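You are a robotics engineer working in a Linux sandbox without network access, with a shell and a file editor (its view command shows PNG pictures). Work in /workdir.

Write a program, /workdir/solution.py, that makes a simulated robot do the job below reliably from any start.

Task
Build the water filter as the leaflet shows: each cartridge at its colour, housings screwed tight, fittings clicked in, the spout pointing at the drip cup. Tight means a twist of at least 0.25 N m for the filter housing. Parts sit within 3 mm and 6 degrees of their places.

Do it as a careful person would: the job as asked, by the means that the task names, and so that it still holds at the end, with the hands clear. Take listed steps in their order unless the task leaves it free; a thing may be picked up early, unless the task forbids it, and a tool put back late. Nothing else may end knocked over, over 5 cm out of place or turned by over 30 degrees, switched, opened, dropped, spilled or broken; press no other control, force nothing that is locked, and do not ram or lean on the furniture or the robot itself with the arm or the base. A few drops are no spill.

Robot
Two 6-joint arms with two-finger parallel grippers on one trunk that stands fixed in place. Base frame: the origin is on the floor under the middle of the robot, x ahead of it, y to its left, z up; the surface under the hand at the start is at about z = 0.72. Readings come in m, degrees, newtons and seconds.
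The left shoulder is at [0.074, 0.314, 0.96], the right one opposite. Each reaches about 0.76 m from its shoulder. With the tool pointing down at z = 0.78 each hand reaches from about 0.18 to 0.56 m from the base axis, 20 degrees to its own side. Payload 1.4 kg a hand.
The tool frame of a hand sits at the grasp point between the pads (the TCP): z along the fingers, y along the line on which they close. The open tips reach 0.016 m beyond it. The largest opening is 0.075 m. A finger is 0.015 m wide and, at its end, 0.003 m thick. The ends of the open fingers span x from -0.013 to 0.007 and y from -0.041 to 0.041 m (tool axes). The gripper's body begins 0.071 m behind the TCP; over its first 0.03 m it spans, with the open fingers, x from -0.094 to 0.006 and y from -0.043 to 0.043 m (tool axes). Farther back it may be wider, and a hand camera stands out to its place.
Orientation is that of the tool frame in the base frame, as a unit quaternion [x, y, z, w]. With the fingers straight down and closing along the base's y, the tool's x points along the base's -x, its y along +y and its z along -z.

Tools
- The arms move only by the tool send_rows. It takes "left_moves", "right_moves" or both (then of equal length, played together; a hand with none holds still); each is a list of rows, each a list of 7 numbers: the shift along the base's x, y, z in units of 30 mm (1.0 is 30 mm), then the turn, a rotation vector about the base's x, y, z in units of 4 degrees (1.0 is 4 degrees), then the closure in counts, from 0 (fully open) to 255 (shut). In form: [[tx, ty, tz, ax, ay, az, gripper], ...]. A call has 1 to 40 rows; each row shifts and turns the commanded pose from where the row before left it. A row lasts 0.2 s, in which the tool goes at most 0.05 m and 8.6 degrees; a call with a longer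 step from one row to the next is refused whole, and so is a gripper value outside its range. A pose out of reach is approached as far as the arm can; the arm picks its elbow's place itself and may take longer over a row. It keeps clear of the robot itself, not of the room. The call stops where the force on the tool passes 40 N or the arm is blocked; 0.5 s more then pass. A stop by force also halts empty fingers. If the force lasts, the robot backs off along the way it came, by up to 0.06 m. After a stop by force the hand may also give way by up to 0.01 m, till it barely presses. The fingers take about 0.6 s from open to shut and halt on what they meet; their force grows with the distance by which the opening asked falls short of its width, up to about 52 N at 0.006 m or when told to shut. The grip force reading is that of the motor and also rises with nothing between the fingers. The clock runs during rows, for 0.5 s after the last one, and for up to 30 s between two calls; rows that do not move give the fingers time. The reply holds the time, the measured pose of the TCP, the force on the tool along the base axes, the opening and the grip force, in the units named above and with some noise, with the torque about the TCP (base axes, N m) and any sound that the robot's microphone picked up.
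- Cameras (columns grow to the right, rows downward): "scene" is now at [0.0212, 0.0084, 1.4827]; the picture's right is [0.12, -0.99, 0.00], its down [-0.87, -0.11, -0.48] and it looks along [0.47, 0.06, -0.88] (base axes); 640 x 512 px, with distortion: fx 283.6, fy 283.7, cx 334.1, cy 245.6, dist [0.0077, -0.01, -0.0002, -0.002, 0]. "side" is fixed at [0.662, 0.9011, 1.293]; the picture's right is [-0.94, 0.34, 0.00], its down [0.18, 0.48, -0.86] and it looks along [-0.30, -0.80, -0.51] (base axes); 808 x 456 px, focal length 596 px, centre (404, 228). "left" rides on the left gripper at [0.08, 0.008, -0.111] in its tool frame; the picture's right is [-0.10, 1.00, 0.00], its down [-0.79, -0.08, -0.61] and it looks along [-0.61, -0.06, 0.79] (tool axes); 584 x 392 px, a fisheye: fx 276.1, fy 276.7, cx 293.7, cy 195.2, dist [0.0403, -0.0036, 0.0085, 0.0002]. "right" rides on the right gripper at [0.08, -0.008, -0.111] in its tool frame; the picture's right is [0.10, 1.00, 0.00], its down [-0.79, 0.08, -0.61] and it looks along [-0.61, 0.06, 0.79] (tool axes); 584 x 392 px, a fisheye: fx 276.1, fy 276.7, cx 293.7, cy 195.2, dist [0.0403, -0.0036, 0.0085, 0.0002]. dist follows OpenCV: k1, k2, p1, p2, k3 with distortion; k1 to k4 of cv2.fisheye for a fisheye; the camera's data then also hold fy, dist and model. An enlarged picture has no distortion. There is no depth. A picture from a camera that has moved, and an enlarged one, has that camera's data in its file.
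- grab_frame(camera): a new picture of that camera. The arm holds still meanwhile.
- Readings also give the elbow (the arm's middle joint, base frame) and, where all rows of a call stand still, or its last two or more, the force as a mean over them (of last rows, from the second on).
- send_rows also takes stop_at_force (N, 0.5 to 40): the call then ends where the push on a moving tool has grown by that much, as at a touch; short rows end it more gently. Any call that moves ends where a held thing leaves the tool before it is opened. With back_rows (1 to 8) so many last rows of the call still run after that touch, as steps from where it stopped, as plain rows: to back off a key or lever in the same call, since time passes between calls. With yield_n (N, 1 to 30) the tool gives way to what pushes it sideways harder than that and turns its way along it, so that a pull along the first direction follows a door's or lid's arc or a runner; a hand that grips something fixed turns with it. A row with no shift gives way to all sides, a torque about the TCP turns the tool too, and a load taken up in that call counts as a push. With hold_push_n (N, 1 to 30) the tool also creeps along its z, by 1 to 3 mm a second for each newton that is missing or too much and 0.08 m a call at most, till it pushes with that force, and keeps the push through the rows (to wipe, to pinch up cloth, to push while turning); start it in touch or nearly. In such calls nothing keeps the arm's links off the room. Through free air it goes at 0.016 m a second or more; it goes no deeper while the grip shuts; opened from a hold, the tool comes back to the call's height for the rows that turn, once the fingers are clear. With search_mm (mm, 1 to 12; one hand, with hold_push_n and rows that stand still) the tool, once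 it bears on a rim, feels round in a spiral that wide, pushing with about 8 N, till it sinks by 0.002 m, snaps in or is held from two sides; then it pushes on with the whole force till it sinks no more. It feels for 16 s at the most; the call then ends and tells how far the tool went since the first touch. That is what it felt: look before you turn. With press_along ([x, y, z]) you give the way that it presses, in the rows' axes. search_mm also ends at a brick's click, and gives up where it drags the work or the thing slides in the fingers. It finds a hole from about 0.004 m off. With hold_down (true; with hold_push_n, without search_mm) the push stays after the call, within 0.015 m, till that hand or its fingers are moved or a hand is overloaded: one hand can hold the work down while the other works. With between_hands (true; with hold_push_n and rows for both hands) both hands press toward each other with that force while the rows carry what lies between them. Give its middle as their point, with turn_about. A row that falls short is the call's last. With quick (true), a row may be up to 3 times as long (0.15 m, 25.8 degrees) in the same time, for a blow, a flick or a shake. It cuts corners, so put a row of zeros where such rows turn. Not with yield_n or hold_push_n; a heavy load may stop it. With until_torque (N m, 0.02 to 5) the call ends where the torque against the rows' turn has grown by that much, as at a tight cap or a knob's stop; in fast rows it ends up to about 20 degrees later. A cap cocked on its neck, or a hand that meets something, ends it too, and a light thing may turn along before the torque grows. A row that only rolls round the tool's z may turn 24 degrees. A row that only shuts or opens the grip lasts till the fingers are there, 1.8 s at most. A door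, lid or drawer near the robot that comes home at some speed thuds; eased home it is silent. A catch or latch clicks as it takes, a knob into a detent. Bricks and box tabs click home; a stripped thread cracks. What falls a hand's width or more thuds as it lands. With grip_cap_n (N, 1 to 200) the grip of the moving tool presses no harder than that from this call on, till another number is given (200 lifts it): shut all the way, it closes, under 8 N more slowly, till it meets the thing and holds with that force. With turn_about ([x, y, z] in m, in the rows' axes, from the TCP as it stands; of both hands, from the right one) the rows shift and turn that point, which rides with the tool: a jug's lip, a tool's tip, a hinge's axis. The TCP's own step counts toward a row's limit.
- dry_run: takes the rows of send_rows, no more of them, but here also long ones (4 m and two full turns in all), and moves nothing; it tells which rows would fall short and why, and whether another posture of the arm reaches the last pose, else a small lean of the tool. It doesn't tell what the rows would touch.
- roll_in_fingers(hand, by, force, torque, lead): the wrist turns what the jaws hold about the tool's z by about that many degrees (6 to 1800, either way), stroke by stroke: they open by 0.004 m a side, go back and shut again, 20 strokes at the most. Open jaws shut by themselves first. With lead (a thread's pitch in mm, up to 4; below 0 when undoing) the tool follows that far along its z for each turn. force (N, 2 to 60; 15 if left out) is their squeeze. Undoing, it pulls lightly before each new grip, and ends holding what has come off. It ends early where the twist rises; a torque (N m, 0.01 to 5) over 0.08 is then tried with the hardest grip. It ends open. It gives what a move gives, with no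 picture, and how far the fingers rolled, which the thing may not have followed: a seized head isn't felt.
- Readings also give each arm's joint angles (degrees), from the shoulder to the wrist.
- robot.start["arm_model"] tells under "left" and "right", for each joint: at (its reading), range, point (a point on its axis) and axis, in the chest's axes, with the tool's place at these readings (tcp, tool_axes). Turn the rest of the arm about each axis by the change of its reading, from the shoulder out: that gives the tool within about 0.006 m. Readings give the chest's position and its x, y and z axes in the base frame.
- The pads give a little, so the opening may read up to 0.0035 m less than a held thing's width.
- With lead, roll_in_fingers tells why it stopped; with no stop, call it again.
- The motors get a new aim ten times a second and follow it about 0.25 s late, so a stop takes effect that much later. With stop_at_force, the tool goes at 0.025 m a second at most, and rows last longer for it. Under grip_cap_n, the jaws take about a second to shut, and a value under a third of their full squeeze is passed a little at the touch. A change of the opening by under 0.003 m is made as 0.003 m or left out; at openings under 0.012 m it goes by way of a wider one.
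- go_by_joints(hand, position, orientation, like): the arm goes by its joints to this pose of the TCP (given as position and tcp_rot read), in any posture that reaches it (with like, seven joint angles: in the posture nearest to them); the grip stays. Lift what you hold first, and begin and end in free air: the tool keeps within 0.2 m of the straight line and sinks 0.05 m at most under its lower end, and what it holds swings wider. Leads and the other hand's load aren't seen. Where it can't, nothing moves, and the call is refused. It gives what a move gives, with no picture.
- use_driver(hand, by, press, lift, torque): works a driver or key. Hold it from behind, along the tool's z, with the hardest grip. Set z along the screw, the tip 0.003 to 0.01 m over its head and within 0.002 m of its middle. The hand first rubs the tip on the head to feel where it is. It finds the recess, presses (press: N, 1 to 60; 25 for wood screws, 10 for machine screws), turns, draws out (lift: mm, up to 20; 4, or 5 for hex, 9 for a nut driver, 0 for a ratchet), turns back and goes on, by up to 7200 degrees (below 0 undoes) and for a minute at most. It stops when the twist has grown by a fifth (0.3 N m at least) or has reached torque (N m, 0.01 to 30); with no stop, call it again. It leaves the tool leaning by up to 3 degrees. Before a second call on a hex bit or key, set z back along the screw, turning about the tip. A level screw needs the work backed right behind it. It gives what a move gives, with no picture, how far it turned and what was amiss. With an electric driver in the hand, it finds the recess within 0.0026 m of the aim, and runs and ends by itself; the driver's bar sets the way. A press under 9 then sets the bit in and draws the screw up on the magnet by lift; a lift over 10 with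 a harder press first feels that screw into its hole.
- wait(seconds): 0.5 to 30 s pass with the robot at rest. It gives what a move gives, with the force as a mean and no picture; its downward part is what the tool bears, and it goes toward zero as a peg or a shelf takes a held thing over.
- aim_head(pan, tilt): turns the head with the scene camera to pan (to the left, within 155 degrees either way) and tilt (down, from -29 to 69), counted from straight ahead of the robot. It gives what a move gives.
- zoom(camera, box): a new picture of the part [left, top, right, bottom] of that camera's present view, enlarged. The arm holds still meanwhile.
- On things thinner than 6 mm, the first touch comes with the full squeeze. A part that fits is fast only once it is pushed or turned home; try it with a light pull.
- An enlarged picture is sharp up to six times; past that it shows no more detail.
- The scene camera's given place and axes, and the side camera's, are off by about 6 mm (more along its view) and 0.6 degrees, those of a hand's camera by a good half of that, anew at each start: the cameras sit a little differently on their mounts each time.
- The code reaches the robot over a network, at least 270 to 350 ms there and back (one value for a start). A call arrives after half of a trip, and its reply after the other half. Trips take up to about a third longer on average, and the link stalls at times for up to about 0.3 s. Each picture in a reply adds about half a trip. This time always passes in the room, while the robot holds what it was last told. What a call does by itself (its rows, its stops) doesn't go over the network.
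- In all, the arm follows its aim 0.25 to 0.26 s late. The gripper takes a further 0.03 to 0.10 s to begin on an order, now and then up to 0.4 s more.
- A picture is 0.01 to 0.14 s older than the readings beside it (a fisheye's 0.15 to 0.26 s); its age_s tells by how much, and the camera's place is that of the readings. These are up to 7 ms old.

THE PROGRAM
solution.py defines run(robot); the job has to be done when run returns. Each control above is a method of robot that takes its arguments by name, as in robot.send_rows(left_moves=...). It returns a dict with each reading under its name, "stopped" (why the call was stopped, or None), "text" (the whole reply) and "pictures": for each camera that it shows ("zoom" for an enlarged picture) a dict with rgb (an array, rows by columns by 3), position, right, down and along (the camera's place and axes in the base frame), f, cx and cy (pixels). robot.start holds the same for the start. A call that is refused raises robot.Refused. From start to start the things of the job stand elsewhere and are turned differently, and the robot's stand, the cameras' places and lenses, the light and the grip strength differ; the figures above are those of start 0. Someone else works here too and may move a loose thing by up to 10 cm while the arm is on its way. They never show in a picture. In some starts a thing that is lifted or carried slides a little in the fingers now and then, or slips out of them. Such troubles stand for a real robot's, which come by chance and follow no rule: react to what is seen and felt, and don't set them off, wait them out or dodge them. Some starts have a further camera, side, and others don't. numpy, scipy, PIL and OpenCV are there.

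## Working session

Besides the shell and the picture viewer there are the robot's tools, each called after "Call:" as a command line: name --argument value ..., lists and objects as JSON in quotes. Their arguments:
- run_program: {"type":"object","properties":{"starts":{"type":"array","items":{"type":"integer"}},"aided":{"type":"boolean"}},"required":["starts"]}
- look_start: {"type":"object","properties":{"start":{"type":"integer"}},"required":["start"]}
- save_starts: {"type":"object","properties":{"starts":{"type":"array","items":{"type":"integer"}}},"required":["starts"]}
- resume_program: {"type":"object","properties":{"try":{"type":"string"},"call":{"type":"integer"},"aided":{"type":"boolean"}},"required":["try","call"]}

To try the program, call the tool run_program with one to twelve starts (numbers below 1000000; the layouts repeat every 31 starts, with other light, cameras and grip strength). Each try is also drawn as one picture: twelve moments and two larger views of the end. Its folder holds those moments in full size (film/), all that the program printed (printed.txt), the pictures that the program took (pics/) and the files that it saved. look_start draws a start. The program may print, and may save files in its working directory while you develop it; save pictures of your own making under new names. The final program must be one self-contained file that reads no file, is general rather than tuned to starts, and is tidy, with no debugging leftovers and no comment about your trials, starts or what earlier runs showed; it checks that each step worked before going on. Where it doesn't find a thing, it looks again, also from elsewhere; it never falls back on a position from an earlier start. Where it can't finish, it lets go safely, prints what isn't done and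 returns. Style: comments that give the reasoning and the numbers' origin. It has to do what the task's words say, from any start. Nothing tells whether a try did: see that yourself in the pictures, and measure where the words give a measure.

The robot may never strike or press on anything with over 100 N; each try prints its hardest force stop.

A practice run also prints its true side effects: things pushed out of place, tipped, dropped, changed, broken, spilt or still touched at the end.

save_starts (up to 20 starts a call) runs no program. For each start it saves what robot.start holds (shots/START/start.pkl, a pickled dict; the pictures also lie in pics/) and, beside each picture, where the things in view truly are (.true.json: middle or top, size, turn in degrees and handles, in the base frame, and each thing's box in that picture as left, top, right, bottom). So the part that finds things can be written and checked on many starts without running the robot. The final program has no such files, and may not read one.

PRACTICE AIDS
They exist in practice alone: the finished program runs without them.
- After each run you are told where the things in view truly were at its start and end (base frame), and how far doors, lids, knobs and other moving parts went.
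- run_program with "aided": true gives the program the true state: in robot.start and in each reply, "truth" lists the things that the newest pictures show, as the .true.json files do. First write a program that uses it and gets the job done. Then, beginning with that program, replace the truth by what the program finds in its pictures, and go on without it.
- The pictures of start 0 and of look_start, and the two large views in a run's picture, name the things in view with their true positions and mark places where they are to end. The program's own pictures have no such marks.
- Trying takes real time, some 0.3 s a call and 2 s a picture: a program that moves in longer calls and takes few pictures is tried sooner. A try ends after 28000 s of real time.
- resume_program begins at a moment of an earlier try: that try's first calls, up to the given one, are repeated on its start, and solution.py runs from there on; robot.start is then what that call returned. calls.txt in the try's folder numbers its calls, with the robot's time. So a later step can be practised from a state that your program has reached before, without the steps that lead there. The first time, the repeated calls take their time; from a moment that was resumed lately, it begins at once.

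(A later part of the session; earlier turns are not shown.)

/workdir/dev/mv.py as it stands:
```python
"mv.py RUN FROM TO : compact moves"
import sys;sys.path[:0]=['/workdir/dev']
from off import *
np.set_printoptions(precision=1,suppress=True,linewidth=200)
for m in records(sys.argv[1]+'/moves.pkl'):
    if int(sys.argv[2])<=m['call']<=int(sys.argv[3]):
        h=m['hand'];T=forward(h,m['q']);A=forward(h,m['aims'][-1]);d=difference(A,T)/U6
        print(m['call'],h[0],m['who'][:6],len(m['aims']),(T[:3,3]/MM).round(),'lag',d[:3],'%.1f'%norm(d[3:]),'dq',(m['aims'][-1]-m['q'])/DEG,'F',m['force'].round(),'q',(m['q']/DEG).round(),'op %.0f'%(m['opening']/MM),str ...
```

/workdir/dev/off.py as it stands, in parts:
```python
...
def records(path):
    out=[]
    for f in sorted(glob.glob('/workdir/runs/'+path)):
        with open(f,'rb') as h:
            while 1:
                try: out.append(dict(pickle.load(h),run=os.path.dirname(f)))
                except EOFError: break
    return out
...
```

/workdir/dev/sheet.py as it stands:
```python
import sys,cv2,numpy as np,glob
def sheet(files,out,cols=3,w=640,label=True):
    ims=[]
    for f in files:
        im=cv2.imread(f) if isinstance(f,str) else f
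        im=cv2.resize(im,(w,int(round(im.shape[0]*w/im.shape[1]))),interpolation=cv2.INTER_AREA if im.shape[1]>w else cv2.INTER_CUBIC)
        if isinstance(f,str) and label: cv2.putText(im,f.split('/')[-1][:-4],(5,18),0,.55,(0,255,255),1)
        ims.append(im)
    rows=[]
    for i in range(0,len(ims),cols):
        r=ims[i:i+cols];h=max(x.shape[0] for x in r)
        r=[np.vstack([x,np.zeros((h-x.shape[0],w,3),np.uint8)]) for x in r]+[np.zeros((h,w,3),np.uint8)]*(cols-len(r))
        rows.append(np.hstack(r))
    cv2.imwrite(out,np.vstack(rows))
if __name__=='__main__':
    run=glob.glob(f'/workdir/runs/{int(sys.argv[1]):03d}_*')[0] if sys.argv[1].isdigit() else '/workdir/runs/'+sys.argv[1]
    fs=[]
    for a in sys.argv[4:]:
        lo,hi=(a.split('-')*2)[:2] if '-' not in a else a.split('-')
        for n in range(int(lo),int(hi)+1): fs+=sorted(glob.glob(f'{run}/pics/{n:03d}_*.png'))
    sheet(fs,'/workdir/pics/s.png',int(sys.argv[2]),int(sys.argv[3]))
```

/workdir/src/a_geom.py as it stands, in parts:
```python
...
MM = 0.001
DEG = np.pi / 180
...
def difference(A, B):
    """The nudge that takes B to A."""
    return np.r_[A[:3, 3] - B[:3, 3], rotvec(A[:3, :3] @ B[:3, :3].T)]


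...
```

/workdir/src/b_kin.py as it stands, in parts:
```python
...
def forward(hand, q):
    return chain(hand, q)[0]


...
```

View /workdir/pics/s.png

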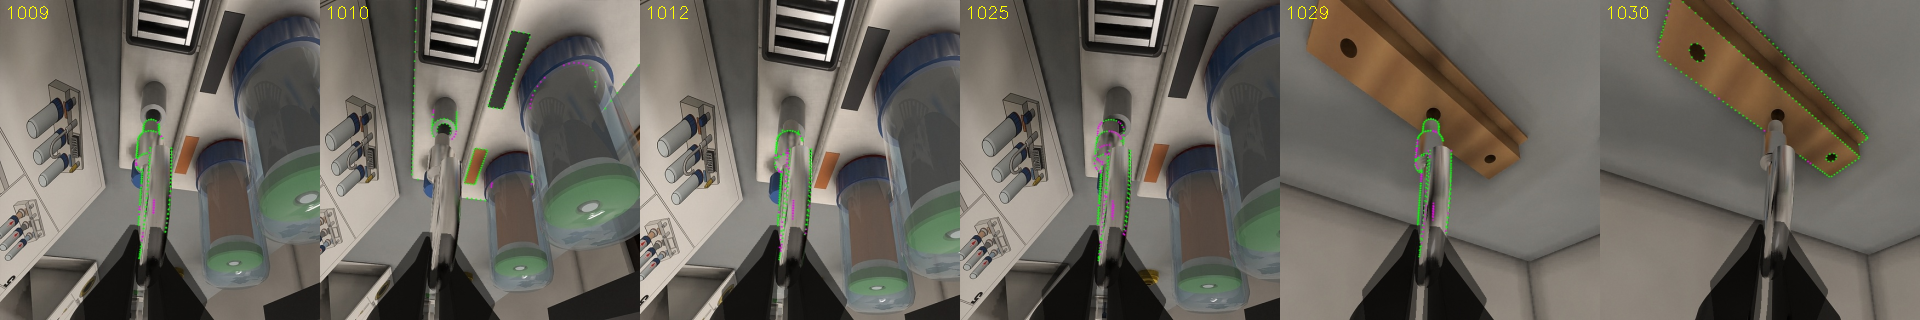

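```bash
cd /workdir && ./n 035_start40 1011 1026 'land|down|base|REPLY'; python3 dev/mv.py 035_start40 1011 1024 | cut -c1-150; echo; ./n 035_start5 660 724 'land|down|base|REPLY'; python3 dev/mv.py 035_start5 668 682 | cut -c1-150
```

```text
#1011 at [0.6 -0.4 9.1] [0.1 0.1] [-8.4 -4.2 -2.1]
#1012 held 0.92 n 122 [0.7 -0.3 0.4 -0.2 -0.4 -0.2]
#1012 at [0.9 0.3 9.5] [-0.1 -0.3] [-8.4 -4.2 -2.1]
#1014 push 8 [-7 -2.7 6.4] False None
#1015 push 14 [-4.8 -1.3 12.8] False None
#1016 push 20 [-3.8 -2.3 18.9] False None
#1017 push 25 [-5.4 -1.9 23.6] False None
#1019 push 30 [-4.8 -0.6 0] False stopped in row 4 (right hand): the arm was blocked
#1021 push 34 [-9.9 -5.6 -1.5] False stopped in row 7 (right hand): the arm was blocked
#1023 push 37 [1.5 0.8 1.5] False stopped in row 6 (right hand): the arm was blocked
#1024 TROUBLE advance it does not click in
#1025 held 0.88 n 121 [0 -0.1 0.3 -0.3 0 0]
1011 r shake 22 [513. -10. 880.] lag [-0.5  3.4  0.1] 0.4 dq [ 0.4 -0.2  0.4 -0.8 -0.2  0.7] F [-8. -4. -2.] q [ 29.  55. -42.  60.  25. -60.] op 8 
1013 r shake 10 [517.  -9. 878.] lag [-4.2  2.4 -8. ] 0.8 dq [ 0.5  0.3  1.1 -0.7 -0.3  0.3] F [10.  3.  6.] q [ 28.  55. -41.  59.  26. -60.] op 8 
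1014 r exert 9 [516. -11. 876.] lag [-14.3 -10.1 -36.4] 6.2 dq [ 0.3  3.   1.6  1.2 -1.9  0.5] F [-7. -3.  6.] q [ 28.  54. -40.  58.  26. -59.] op 8 
1015 r exert 9 [517. -12. 874.] lag [-27.9 -22.  -63.5] 11.0 dq [ 0.4  4.6  4.2  1.5 -3.3  0.4] F [-5. -1. 13.] q [ 28.  55. -40.  58.  25. -59.] op 8
1016 r exert 9 [516. -13. 872.] lag [-40.  -34.2 -87.9] 15.9 dq [ 0.3  7.5  4.3  3.3 -4.9  0.3] F [-4. -2. 19.] q [ 28.  54. -40.  58.  25. -58.] op 8
1017 r exert 9 [514. -13. 869.] lag [ -51.2  -45.2 -105.9] 19.5 dq [ 0.2  9.2  5.5  3.9 -5.9  0.1] F [-5. -2. 24.] q [ 28.  54. -39.  57.  25. -57.] o
1019 r exert 9 [516. -10. 879.] lag [ -68.1  -60.  -135.7] 25.9 dq [ 0.5 12.4  6.3  5.6 -8.4  0.6] F [-5. -1.  0.] q [ 28.  53. -38.  56.  26. -57.] o
1021 r exert 9 [515.  -7. 879.] lag [ -78.1  -72.7 -144.1] 29.2 dq [-0.  13.3  7.   7.4 -9.   0.4] F [-10.  -6.  -2.] q [ 29.  52. -36.  54.  26. -56.
1023 r exert 9 [515.  -6. 879.] lag [ -89.4  -79.7 -155.2] 32.1 dq [ 0.1 14.8  7.4  8.5 -9.4  0.2] F [2. 1. 2.] q [ 29.  51. -35.  52.  25. -55.] op 8
1024 r relax 2 [514.  -5. 879.] lag [-0.2  1.4  0.2] 0.4 dq [ 0.1 -0.3  0.6 -0.8 -0.1  0.4] F [-4. -3. -2.] q [ 29.  51. -35.  52.  25. -55.] op 8 

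#661 held 0.88 n 68 [0.1 0.1 0.1 0.1 -0.3 0]
#664 held 0.93 n 68 [-0.1 0.1 0 -0.2 -0.1 0]
#666 at [1.1 -0.5 13.7] [-0.5 0.7] [-2.9 -4.4 5.7]
#667 at [-0.5 0.2 7.4] [-0.6 0.2] [0.4 1.8 -0.8]
#668 held 0.87 n 53 [-0.1 0 0.2 -0.8 2 0]
#668 at [-0.5 0.3 7.6] [0.3 -1.8] [0.4 1.8 -0.8]
#670 push 8 [-0.7 -1.4 7.1] False None
#671 push 14 [-2.3 -2.9 11.9] False None
#673 push 20 [1.7 3.9 -3.3] False stopped in row 9 (right hand): the arm was blocked
#675 push 25 [0.9 1.8 -0.6] False stopped in row 12 (right hand): the arm was blocked (hand on something outside)
#677 push 30 [0.6 1.5 -1.4] False stopped in row 13 (right hand): the arm was blocked (hand on something outside)
#679 push 34 [0.3 1.1 -2.3] False stopped in row 6 (right hand): the arm was blocked (hand on something outside)
#681 push 37 [-1.1 -1.6 2.5] False stopped in row 7 (right hand): the arm was blocked (hand on something outside)
#682 TROUBLE advance it does not click in
#683 held 0.74 n 47 [-0.2 -0.2 -0.4 -0.5 -1.4 -0.3]
#687 held 0.74 n 68 [0.1 0 -0.1 -0.7 0.4 -0.6]
#692 loose 1.00 n 91 [-0.5 -1.3 2.6 0.5 -0.3 0.1] 1.0
#692 PLAN inlet nipple 2.22 right 12 0 True [0.41 0.13 0.75]
#695 loose 0.99 n 91 [0.3 -0.1 2.6 0.4 -0.2 -0.1] 1.0
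#698 grip 18.7 41.3 [0.2 -0.2 0.8 -0.1 -0.2 0.1]
#700 held 0.88 n 67 [0.6 -0.3 -0.5 0.1 -0.1 0.1]
#703 held 0.96 n 67 [-0.1 0.1 0 -0.3 0.1 0]
#706 held 0.87 n 67 [0.1 0 0 0 0.1 0]
#708 at [3 -2.4 14.3] [-0.9 0.9] [-0.2 -1.8 1]
#709 at [0.5 2.7 8.7] [-0.9 0.5] [-1.3 -2.4 0.8]
#710 held 0.91 n 55 [-0.1 0.1 0.3 -0.4 1.2 0]
#710 at [0.6 2.8 9] [-0.5 -0.7] [-1.3 -2.4 0.8]
#712 push 8 [-0.6 -1.1 7.6] False None
#713 push 14 [-1.4 0.8 13.4] False None
#714 push 20 [-2.1 -1.9 19.6] True None
#718 seated inlet nipple 1.0 71 [-0.5 1.7 0.7] [-0.5 0.7] 0.0
#718 CHECKPOINT install knob 112 cpu 122
#718 stops knob 192 4.72 132 193
#718 PLAN knob 0.51 right 36 0 False [ 0.26 -0.18  0.73]
#723 loose 0.06 n 93 [13.2 2 0 -0.8 0.1 6] 0.0
#723 TROUBLE advance it is not where it was
669 r shake 10 [400. 118. 772.] lag [-0.1 -0.5  0.9] 0.5 dq [ 0.  -0.2  0.   0.3 -0.2  0.5] F [-2. -5.  2.] q [ 60.  50.  16. -31. -36.  23.] op 19 
670 r exert 9 [398. 118. 770.] lag [-20.5 -24.  -42.5] 9.1 dq [0.2 2.4 1.1 5.7 1.5 0.5] F [-1. -1.  7.] q [ 60.  50.  17. -34. -35.  23.] op 19 
671 r exert 9 [397. 116. 767.] lag [-39.7 -45.  -73.7] 16.5 dq [ 0.4  4.3  2.  10.5  2.9  1. ] F [-2. -3. 12.] q [ 60.  50.  19. -37. -34.  22.] op 19
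673 r exert 9 [401. 116. 771.] lag [ -63.1  -71.  -110.2] 26.1 dq [ 0.5  6.4  2.9 16.6  5.3  0.9] F [ 2.  4. -3.] q [ 59.  51.  21. -44. -35.  21.] op
675 r exert 9 [400. 115. 771.] lag [ -74.   -94.1 -132.1] 30.9 dq [ 0.4  8.4  4.2 18.2  4.6  0.4] F [ 1.  2. -1.] q [ 59.  51.  23. -49. -33.  21.] op
677 r exert 9 [399. 115. 771.] lag [ -91.3 -120.2 -154.1] 36.3 dq [ 0.7 10.9  6.2 18.1  4.4 -1.6] F [ 1.  2. -1.] q [ 59.  51.  24. -50. -32.  22.] op
679 r exert 9 [398. 113. 771.] lag [-107.7 -141.9 -169.2] 41.3 dq [ 0.7 12.4  7.1 20.6  4.9 -1.5] F [ 0.  1. -2.] q [ 58.  51.  25. -52. -30.  22.] op
681 r exert 9 [397. 112. 770.] lag [-119.2 -159.4 -178.4] 45.0 dq [ 0.5 13.5  7.8 22.6  5.2 -1.6] F [-1. -2.  2.] q [ 58.  51.  26. -53. -29.  22.] op
682 r relax 2 [397. 112. 771.] lag [-1.5 -0.1  2.1] 0.5 dq [ 0.2 -0.4  0.4 -0.1 -0.3  0.5] F [ 3.  3. -5.] q [ 58.  51.  27. -53. -29.  22.] op 19 
```

```bash
cd /workdir && cat > dev/x14.py <<'E'
import sys;sys.path[:0]=['/workdir/dev']
from off import *
np.set_printoptions(precision=1,suppress=True,linewidth=200)
for run in sys.argv[1:]:
    M=records(run+'/moves.pkl');ref=None
    for a,m in zip(M,M[1:]):
        if m['who']=='exert':
            h=m['hand']
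            if ref is None: ref=forward(h,m['q0']);print('\n'+run[-2:],m['call'],m['held'][-5:],end=' ');n=0
            n+=1
            if n>5: continue
            T=forward(h,m['q']);d=difference(T,ref);w=ref[:3,:3].T@d[3:]/DEG
            print('| %s z%.0f r%.1f p%.1f'%('B' if m['stop'] else 'F%.0f'%m['force'][2],d[2]/MM,np.hypot(w[0],w[2]),w[1]),end=' ')
        else: ref=None
E
python3 dev/x14.py 035_start{5,6,7,8,10,14,18,40,43,50}
```

```text
t5 670 ipple | F7 z-2 r0.8 p-0.4 | F12 z-5 r1.9 p-1.3 | B z-1 r3.4 p-4.5 | B z-1 r5.3 p-6.1 | B z-1 r7.3 p-6.0 
t5 712 ipple | F8 z-2 r0.6 p0.1 | F13 z-4 r1.0 p-0.6 | F20 z-8 r1.6 p-1.4 
t5 770 knob | F6 z-4 r0.5 p0.7 | F14 z-7 r0.9 p0.5 | F20 z-10 r1.2 p-0.3 
t5 800 spout | F7 z-1 r0.2 p0.2 | F12 z-3 r0.4 p0.4 
t6 661 ipple | F5 z-3 r0.4 p-0.4 | F13 z-6 r0.7 p-1.5 | B z-2 r1.1 p-4.5 
t6 707 knob | F6 z-2 r0.2 p0.0 | F9 z-3 r0.9 p-0.1 | F14 z-7 r1.3 p0.0 
t6 738 spout | F8 z-1 r0.2 p0.3 | F13 z-4 r0.9 p0.6 
t7 708 ipple | F8 z-3 r0.2 p-0.3 | F14 z-6 r0.5 p-1.1 | B z-2 r0.7 p-5.1 | B z-4 r0.8 p-7.9 
t7 762 knob | F5 z-2 r0.5 p-0.1 | F11 z-3 r1.1 p-0.6 | F13 z-7 r1.8 p-1.0 
t7 790 spout | F6 z-1 r0.2 p0.2 | F12 z-3 r1.0 p0.3 
t8 660 ipple | F4 z-1 r0.5 p0.4 | F12 z-2 r0.9 p0.5 | F17 z-4 r1.6 p0.6 | F22 z-5 r2.6 p0.6 
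t8 711 knob | F3 z-1 r0.4 p0.1 | F11 z-3 r0.9 p-0.3 | F15 z-5 r1.6 p-0.9 | B z2 r1.7 p-4.7 | B z3 r3.6 p-7.2 
t8 754 knob | F4 z-1 r0.0 p0.1 | F8 z-3 r0.5 p-0.2 | F15 z-5 r1.5 p-0.5 | B z5 r2.8 p-5.0 | B z5 r3.5 p-7.0 
10 647 ipple | F6 z-3 r0.3 p0.5 | F13 z-5 r0.6 p0.5 | F19 z-7 r0.9 p0.8 | F24 z-10 r1.2 p1.0 
10 687 knob | F4 z-2 r0.6 p-0.2 | F10 z-3 r1.7 p-0.7 | F13 z-6 r2.5 p-1.1 
10 712 spout | F6 z-1 r0.2 p0.2 | F13 z-2 r0.3 p0.2 | F19 z-4 r0.2 p0.3 
14 692 ipple | F8 z-3 r0.7 p0.2 | F14 z-5 r1.3 p0.1 | F19 z-8 r2.0 p-0.3 
14 756 knob | F7 z-1 r0.5 p-0.2 | F11 z-3 r1.3 p-0.8 | F16 z-8 r2.2 p-1.3 
14 786 spout | F6 z-1 r0.2 p0.1 | F14 z-4 r0.8 p0.6 
18 658 ipple | F8 z-3 r0.7 p0.3 | F15 z-5 r1.1 p-0.1 | F21 z-8 r1.8 p-0.5 
18 706 knob | F8 z-2 r0.4 p0.1 
18 734 spout | F6 z-2 r0.2 p0.4 | F13 z-3 r0.3 p0.5 | F20 z-5 r0.5 p0.8 
40 940 knob | F8 z-4 r0.9 p0.1 | F15 z-7 r1.1 p0.1 
40 983 ipple | F7 z-4 r0.4 p0.7 | F12 z-5 r0.4 p0.9 | F19 z-7 r0.7 p1.2 | F22 z-10 r0.7 p1.4 
40 1014 spout | F6 z-2 r0.3 p0.3 | F13 z-4 r1.0 p0.5 | F19 z-6 r1.7 p0.6 | F24 z-9 r2.6 p1.0 | B z0 r2.4 p-0.8 
40 1073 spout | F8 z-2 r0.1 p0.3 | F13 z-3 r0.2 p0.5 | F19 z-5 r0.7 p0.5 | F24 z-9 r1.3 p1.0 | B z1 r1.5 p-0.5 
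40 1137 spout | F8 z-4 r0.5 p0.6 | F11 z-7 r0.7 p1.0 
43 753 knob | F8 z-3 r0.5 p0.5 | F14 z-4 r0.9 p0.5 | F21 z-6 r1.1 p0.7 
43 799 ipple | F8 z-2 r0.1 p0.4 | F14 z-4 r0.4 p0.7 | F20 z-5 r0.6 p0.9 | F24 z-8 r0.7 p1.3 
50 680 ipple | F7 z-2 r0.4 p0.4 | F10 z-3 r1.3 p0.4 | F16 z-5 r2.2 p0.5 | F20 z-7 r2.8 p0.3 
50 726 knob | F7 z-2 r0.9 p0.2 | F11 z-4 r1.9 p0.2 
50 754 spout | F7 z-2 r0.1 p0.4 | F12 z-4 r0.4 p0.7 
```

```bash
cd /workdir && ./n 035_start6 522 547 'base|down' | head -24; grep -m2 "out of reach" runs/035_start6/notes.txt | cut -c1-420; python3 dev/mv.py 035_start6 524 531 | cut -c1-150;  echo; ./n 035_start14 560 572 'base|down|land' | head; echo; ./n 035_start10 654 668 'base'
```

```text
#526 seated housing 0.91 146 [0.6 0 1.2] [0.4 0.1] -0.0
#526 CHECKPOINT install drip cup -37 cpu 106
#526 PLAN drip cup 2.78 left 24 1 True [0.35 0.09 0.73]
#528 REPLY None [[0.03, 0.02, 0.07]] {'left hand out of reach, approached as far as the arm can': "row 12 (row 12: the arm would meet the ro
#529 TROUBLE advance the pose is out of reach
#529 PLAN drip cup 3.09 left 24 1 True [0.35 0.09 0.73]
#530 REPLY None [[0.09, 0.04, -0.05]] {'left hand out of reach, approached as far as the arm can': "row 1 (row 1: the arm would meet the rob
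#531 TROUBLE advance the pose is out of reach
#531 PLAN drip cup 3.4 right 11 0 True [0.35 0.09 0.73]
#534 REPLY None [[-0.14, 0.03, -0.03]] {'right hand out of reach, approached as far as the arm can': "row 7 (row 7: the arm would meet the r
#535 TROUBLE advance the pose is out of reach
#535 PLAN drip cup 3.04 left 24 1 True [0.35 0.09 0.73]
#537 REPLY None [[0.12, 0.0, 0.11]] {'left hand out of reach, approached as far as the arm can': "row 18 (row 18: the arm would meet the rob
#538 TROUBLE advance the pose is out of reach
#538 PLAN drip cup 3.1 right 11 0 True [0.35 0.09 0.73]
#541 REPLY None [[-0.04, 0.05, -0.04]] {'right hand out of reach, approached as far as the arm can': "row 7 (row 7: the arm would meet the r
#542 TROUBLE advance the pose is out of reach
#542 stops drip cup 104 4.79 1 105
#542 PLAN drip cup 0.67 left 14 1 False [0.36 0.34 0.72]
#547 loose 0.77 n 188 [-1.3 1 -1.4 -0.1 0.8 0] 0.66
#528 1320s REPLY None [[0.03, 0.02, 0.07]] {'left hand out of reach, approached as far as the arm can': "row 12 (row 12: the arm would meet the robot's body; short by 0.009 m and 1.0 degrees)", "left joints allow a turn about the tool's z of": [0.0, -40.0]}
#529 1322s TROUBLE advance the pose is out of reach
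524 l follow 23 [440. 126. 872.] lag [-0.8  1.1 -3.1] 1.2 dq [ 0.2  0.7 -0.4  0.6 -0.2 -0.6] F [-3.  0. -0.] q [ -22.   34.   -6.   62.    8. -100.] o
525 l shake 14 [440. 126. 913.] lag [ 0.3 -1.1  1.3] 0.3 dq [-0.1 -0.2  0.1 -0.2 -0.  -0.1] F [ 1. -0.  0.] q [ -22.   32.  -12.   71.    8. -100.] op
527 l follow 26 [ 408. -122. 1074.] lag [-4.4 -1.7  8.7] 1.8 dq [-0.3 -1.   0.2 -0.4 -0.8  0.7] F [ 4. -3.  1.] q [-52.  16.  -2.  10.  -2.  23.] op 6
529 l follow 12 [ 226. -148.  797.] lag [-13.1   3.9 -16. ] 2.5 dq [-0.9  1.7  1.  -1.  -1.1  0.1] F [-1.  0.  0.] q [-64.  35.  20.  -4. -21.  24.] o
531 l follow 1 [ 225. -149.  797.] lag [-12.6   4.7 -15.9] 2.7 dq [-0.7  1.8  0.8 -0.6 -1.1 -0.9] F [-0. -0.  0.] q [-65.  35.  20.  -5. -21.  24.] op

#562 loose 0.85 n 166 [-0.2 0.5 -1 0.1 3.3 0.1] 0.62
#565 grip 2.1 13.4 [1.1 0.2 -0.1 -0.2 -0.1 0]
#567 held 0.77 n 113 [0.3 -0.8 0.3 0.8 1.5 -0.5]
#567 noway 5.26 [1 1.6] [-27.8 28.7 25.8 39.2 1.9 -112.7] [-67.6 63.9 -38.6 65.7 1.7 21.1]
#567 TROUBLE advance no free way
#568 held 0.75 n 113 [0 0 0 0.1 0.1 0]
#568 noway 44.42 [1 3.3] [7.7 21 40.6 31.1 3.9 -59.1] [-67.6 63.9 -38.6 65.7 1.7 21.1]
#568 TROUBLE advance no free way
#569 held 0.79 n 113 [0 0 0 0 0.1 0]

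#654 seated inlet nipple 0.95 56 [0.2 0.9 0.4] [2.4 7.7] -0.16
#656 seated inlet nipple 0.63 104 [-1 -0.5 1.1] [1.4 0.8] -0.01
#656 CHECKPOINT install knob 112 cpu 122
#656 PLAN knob 1.29 right 12 0 True [ 0.41 -0.1   0.75]
#659 loose 1.00 n 75 [14.1 -5.2 1 -0.6 0.3 0.5] 0.64
#660 land [-9.5 1.9 13.6]
#660 TROUBLE advance something is in the way
#660 PLAN knob 1.57 right 12 0 True [ 0.41 -0.1   0.75]
#663 loose 1.00 n 75 [1 -0.7 0.2 -0.4 0.2 -0.3] 1.0
#664 land [-9.8 2.4 15.6]
#664 TROUBLE advance something is in the way
#664 PLAN knob 1.64 right 12 35 True [ 0.41 -0.1   0.75]
#667 loose 1.00 n 90 [-1.2 0.7 1.4 -0.4 0.2 0.1] 0.76
#668 land [1.2 2.3 1.9]
```

```bash
cd /workdir && ./n 035_start40 520 556 'base|down' | head -40; ./n 035_start40 614 640 'base|down' | head -24; python3 dev/mv.py 035_start40 530 540 | cut -c1-150; cat dev/near.py
```

```text
#521 REPLY stopped in row 8 (right hand): the torque grew by the amount asked
#522 tighten stopped in row 8  0.71
#527 seated housing 0.82 145 [-0.8 -0.5 2.5] [-0.1 -0.1] -0.0
#527 CHECKPOINT install housing 0 cpu 116
#527 PLAN housing 1.69 left 33 35 True [ 0.42 -0.05  0.76]
#531 loose 0.80 n 144 [0.4 0.4 -2.3 -0.5 0.2 -0.1] 0.94
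#532 land [5 2.8 -1.8]
#533 land [4 1.8 -1.7]
#534 land [3.5 2.2 -1.5]
#535 land [3.8 2.4 -1.7]
#538 TROUBLE advance something is in the way
#543 PLAN housing 1.75 left 14 35 True [0.42 0.03 0.76]
#546 loose 0.65 n 145 [-0.7 1.1 -2 1.2 -0.2 -0.5] 0.89
#547 land [4.3 3.2 -2.9]
#548 land [4.3 3.6 -2.5]
#549 land [3.1 2.8 -1.7]
#550 land [3.2 2.8 -2.6]
#553 TROUBLE advance something is in the way
#619 PLAN housing 2.7 left 33 34 True [ 0.42 -0.05  0.76]
#622 loose 0.88 n 138 [-1.3 0.5 0.8 -0.1 0 0.1] 0.82
#623 land [5.3 1.2 -3.2]
#624 land [5 1.8 -3.6]
#625 land [4.8 2 -2.7]
#626 land [4.9 1.1 -2.3]
#627 REPLY stopped in row 11 (left hand): the force on the tool passed its limit at 40 N 
#628 TROUBLE advance stopped in row 11 (left hand): the force on the tool passed its limit at 40 N 
#629 PLAN housing 3.29 left 14 34 True [0.42 0.03 0.76]
#632 loose 0.77 n 138 [6.4 -0.7 -0.9 1 -0.2 0.3] 0.94
#633 land [1 -0.6 3.6]
#637 grip 53.5 25.6 [0.2 -1.2 3.1 -0.1 -0.3 -0.1]
#639 held 0.72 n 109 [2.1 -1.5 -1.7 -0.1 0.3 0.1]
530 l grip 1 [293. 406. 800.] lag [-2.8 -3.6  4.8] 1.5 dq [ 0.6 -1.2  0.3  1.5 -1.5  0.2] F [ 0. -0.  1.] q [ 35.   9.  51.  19.  -5. -47.] op 67 
532 l shake 10 [299. 409. 790.] lag [-3.5 -3.   6.1] 0.8 dq [ 0.4 -1.8  0.5  1.5 -0.9  0.4] F [ 1. -0. -1.] q [ 35.  12.  51.  16.  -5. -47.] op 67 
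533 l shake 10 [298. 408. 790.] lag [-2.5 -2.1  6. ] 0.8 dq [ 0.4 -1.6  0.2  1.5 -0.9  0.6] F [-1. -0.  0.] q [ 35.  12.  51.  16.  -5. -47.] op 67 
534 l shake 10 [298. 408. 790.] lag [-2.  -2.4  5.8] 1.1 dq [ 0.4 -1.5  0.2  1.4 -1.1  0.7] F [-3. -2.  0.] q [ 35.  12.  51.  16.  -5. -47.] op 67 
535 l shake 10 [298. 408. 790.] lag [-2.3 -2.8  6.1] 0.8 dq [ 0.2 -1.8  0.5  1.2 -0.8  0.4] F [1. 0. 0.] q [ 35.  12.  51.  16.  -5. -47.] op 67 
536 l shake 18 [307. 408. 748.] lag [-2.5 -2.6  5.5] 0.9 dq [ 0.4 -1.5  0.5  1.2 -1.   0.6] F [ 0. -1.  1.] q [ 33.  22.  52.   5.  -5. -48.] op 67 
537 l shake 10 [305. 407. 747.] lag [-0.7 -2.   7.1] 0.9 dq [ 0.2 -1.8  0.4  1.3 -0.9  0.4] F [0. 1. 0.] q [ 34.  22.  52.   4.  -5. -48.] op 67 
538 l shake 10 [306. 408. 747.] lag [-1.9 -2.9  7.2] 0.8 dq [ 0.2 -2.1  0.7  1.2 -0.8  0.3] F [-0. -0.  1.] q [ 34.  23.  51.   5.  -5. -47.] op 67 
539 l shake 16 [299. 411. 796.] lag [-0.9 -2.1  8.1] 0.7 dq [ 0.1 -2.   0.1  1.6 -0.7  0.3] F [2. 2. 1.] q [ 35.  11.  50.  18.  -5. -46.] op 67 
540 l follow 14 [324. 237. 950.] lag [-2.9 -2.1 13.1] 0.9 dq [-0.6 -0.9 -2.1  2.8 -0.1  0.3] F [ 1. -0. -2.] q [-17.   2.  19.  62.  10. -17.] op 67 
"near.py RUN CKCALL calls... : nearest balls to things"
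import sys;sys.path[:0]=['/workdir/dev']
from off import *
np.set_printoptions(precision=1,suppress=True,linewidth=200)
job=restore(None,'%s/ck/%04d.pkl'%(sys.argv[1],int(sys.argv[2])));w=job.world
for t in w.things:
    if t.kind in (BLOCK,SPOUT,KNOB,NIPPLE,RACK): print(t.kind.name,t.T[:3,3]/MM,heading(t.T[:3,0])/DEG)
for m in records(sys.argv[1]+'/moves.pkl'):
    if str(m['call']) in sys.argv[3:]:
        arm=job.arms[m['hand']];T,c=balls(arm,m['q'][None],m['opening']);out=[]
        for t in w.things+w.screens+w.room:
            d=w.distances(c[0],[t])-RADII;k=d.argmin();out.append((d[k]/MM,t.kind.name,k,c[0,k]/MM))
        print(m['call'],'tcp',T[0,:3,3]/MM,'x',T[0,:3,0],'z',T[0,:3,2],[('%.0f'%o[0],o[1],int(o[2]),o[3].round()) for o in sorted(out,key=lambda o:o[0])[:4]])
```

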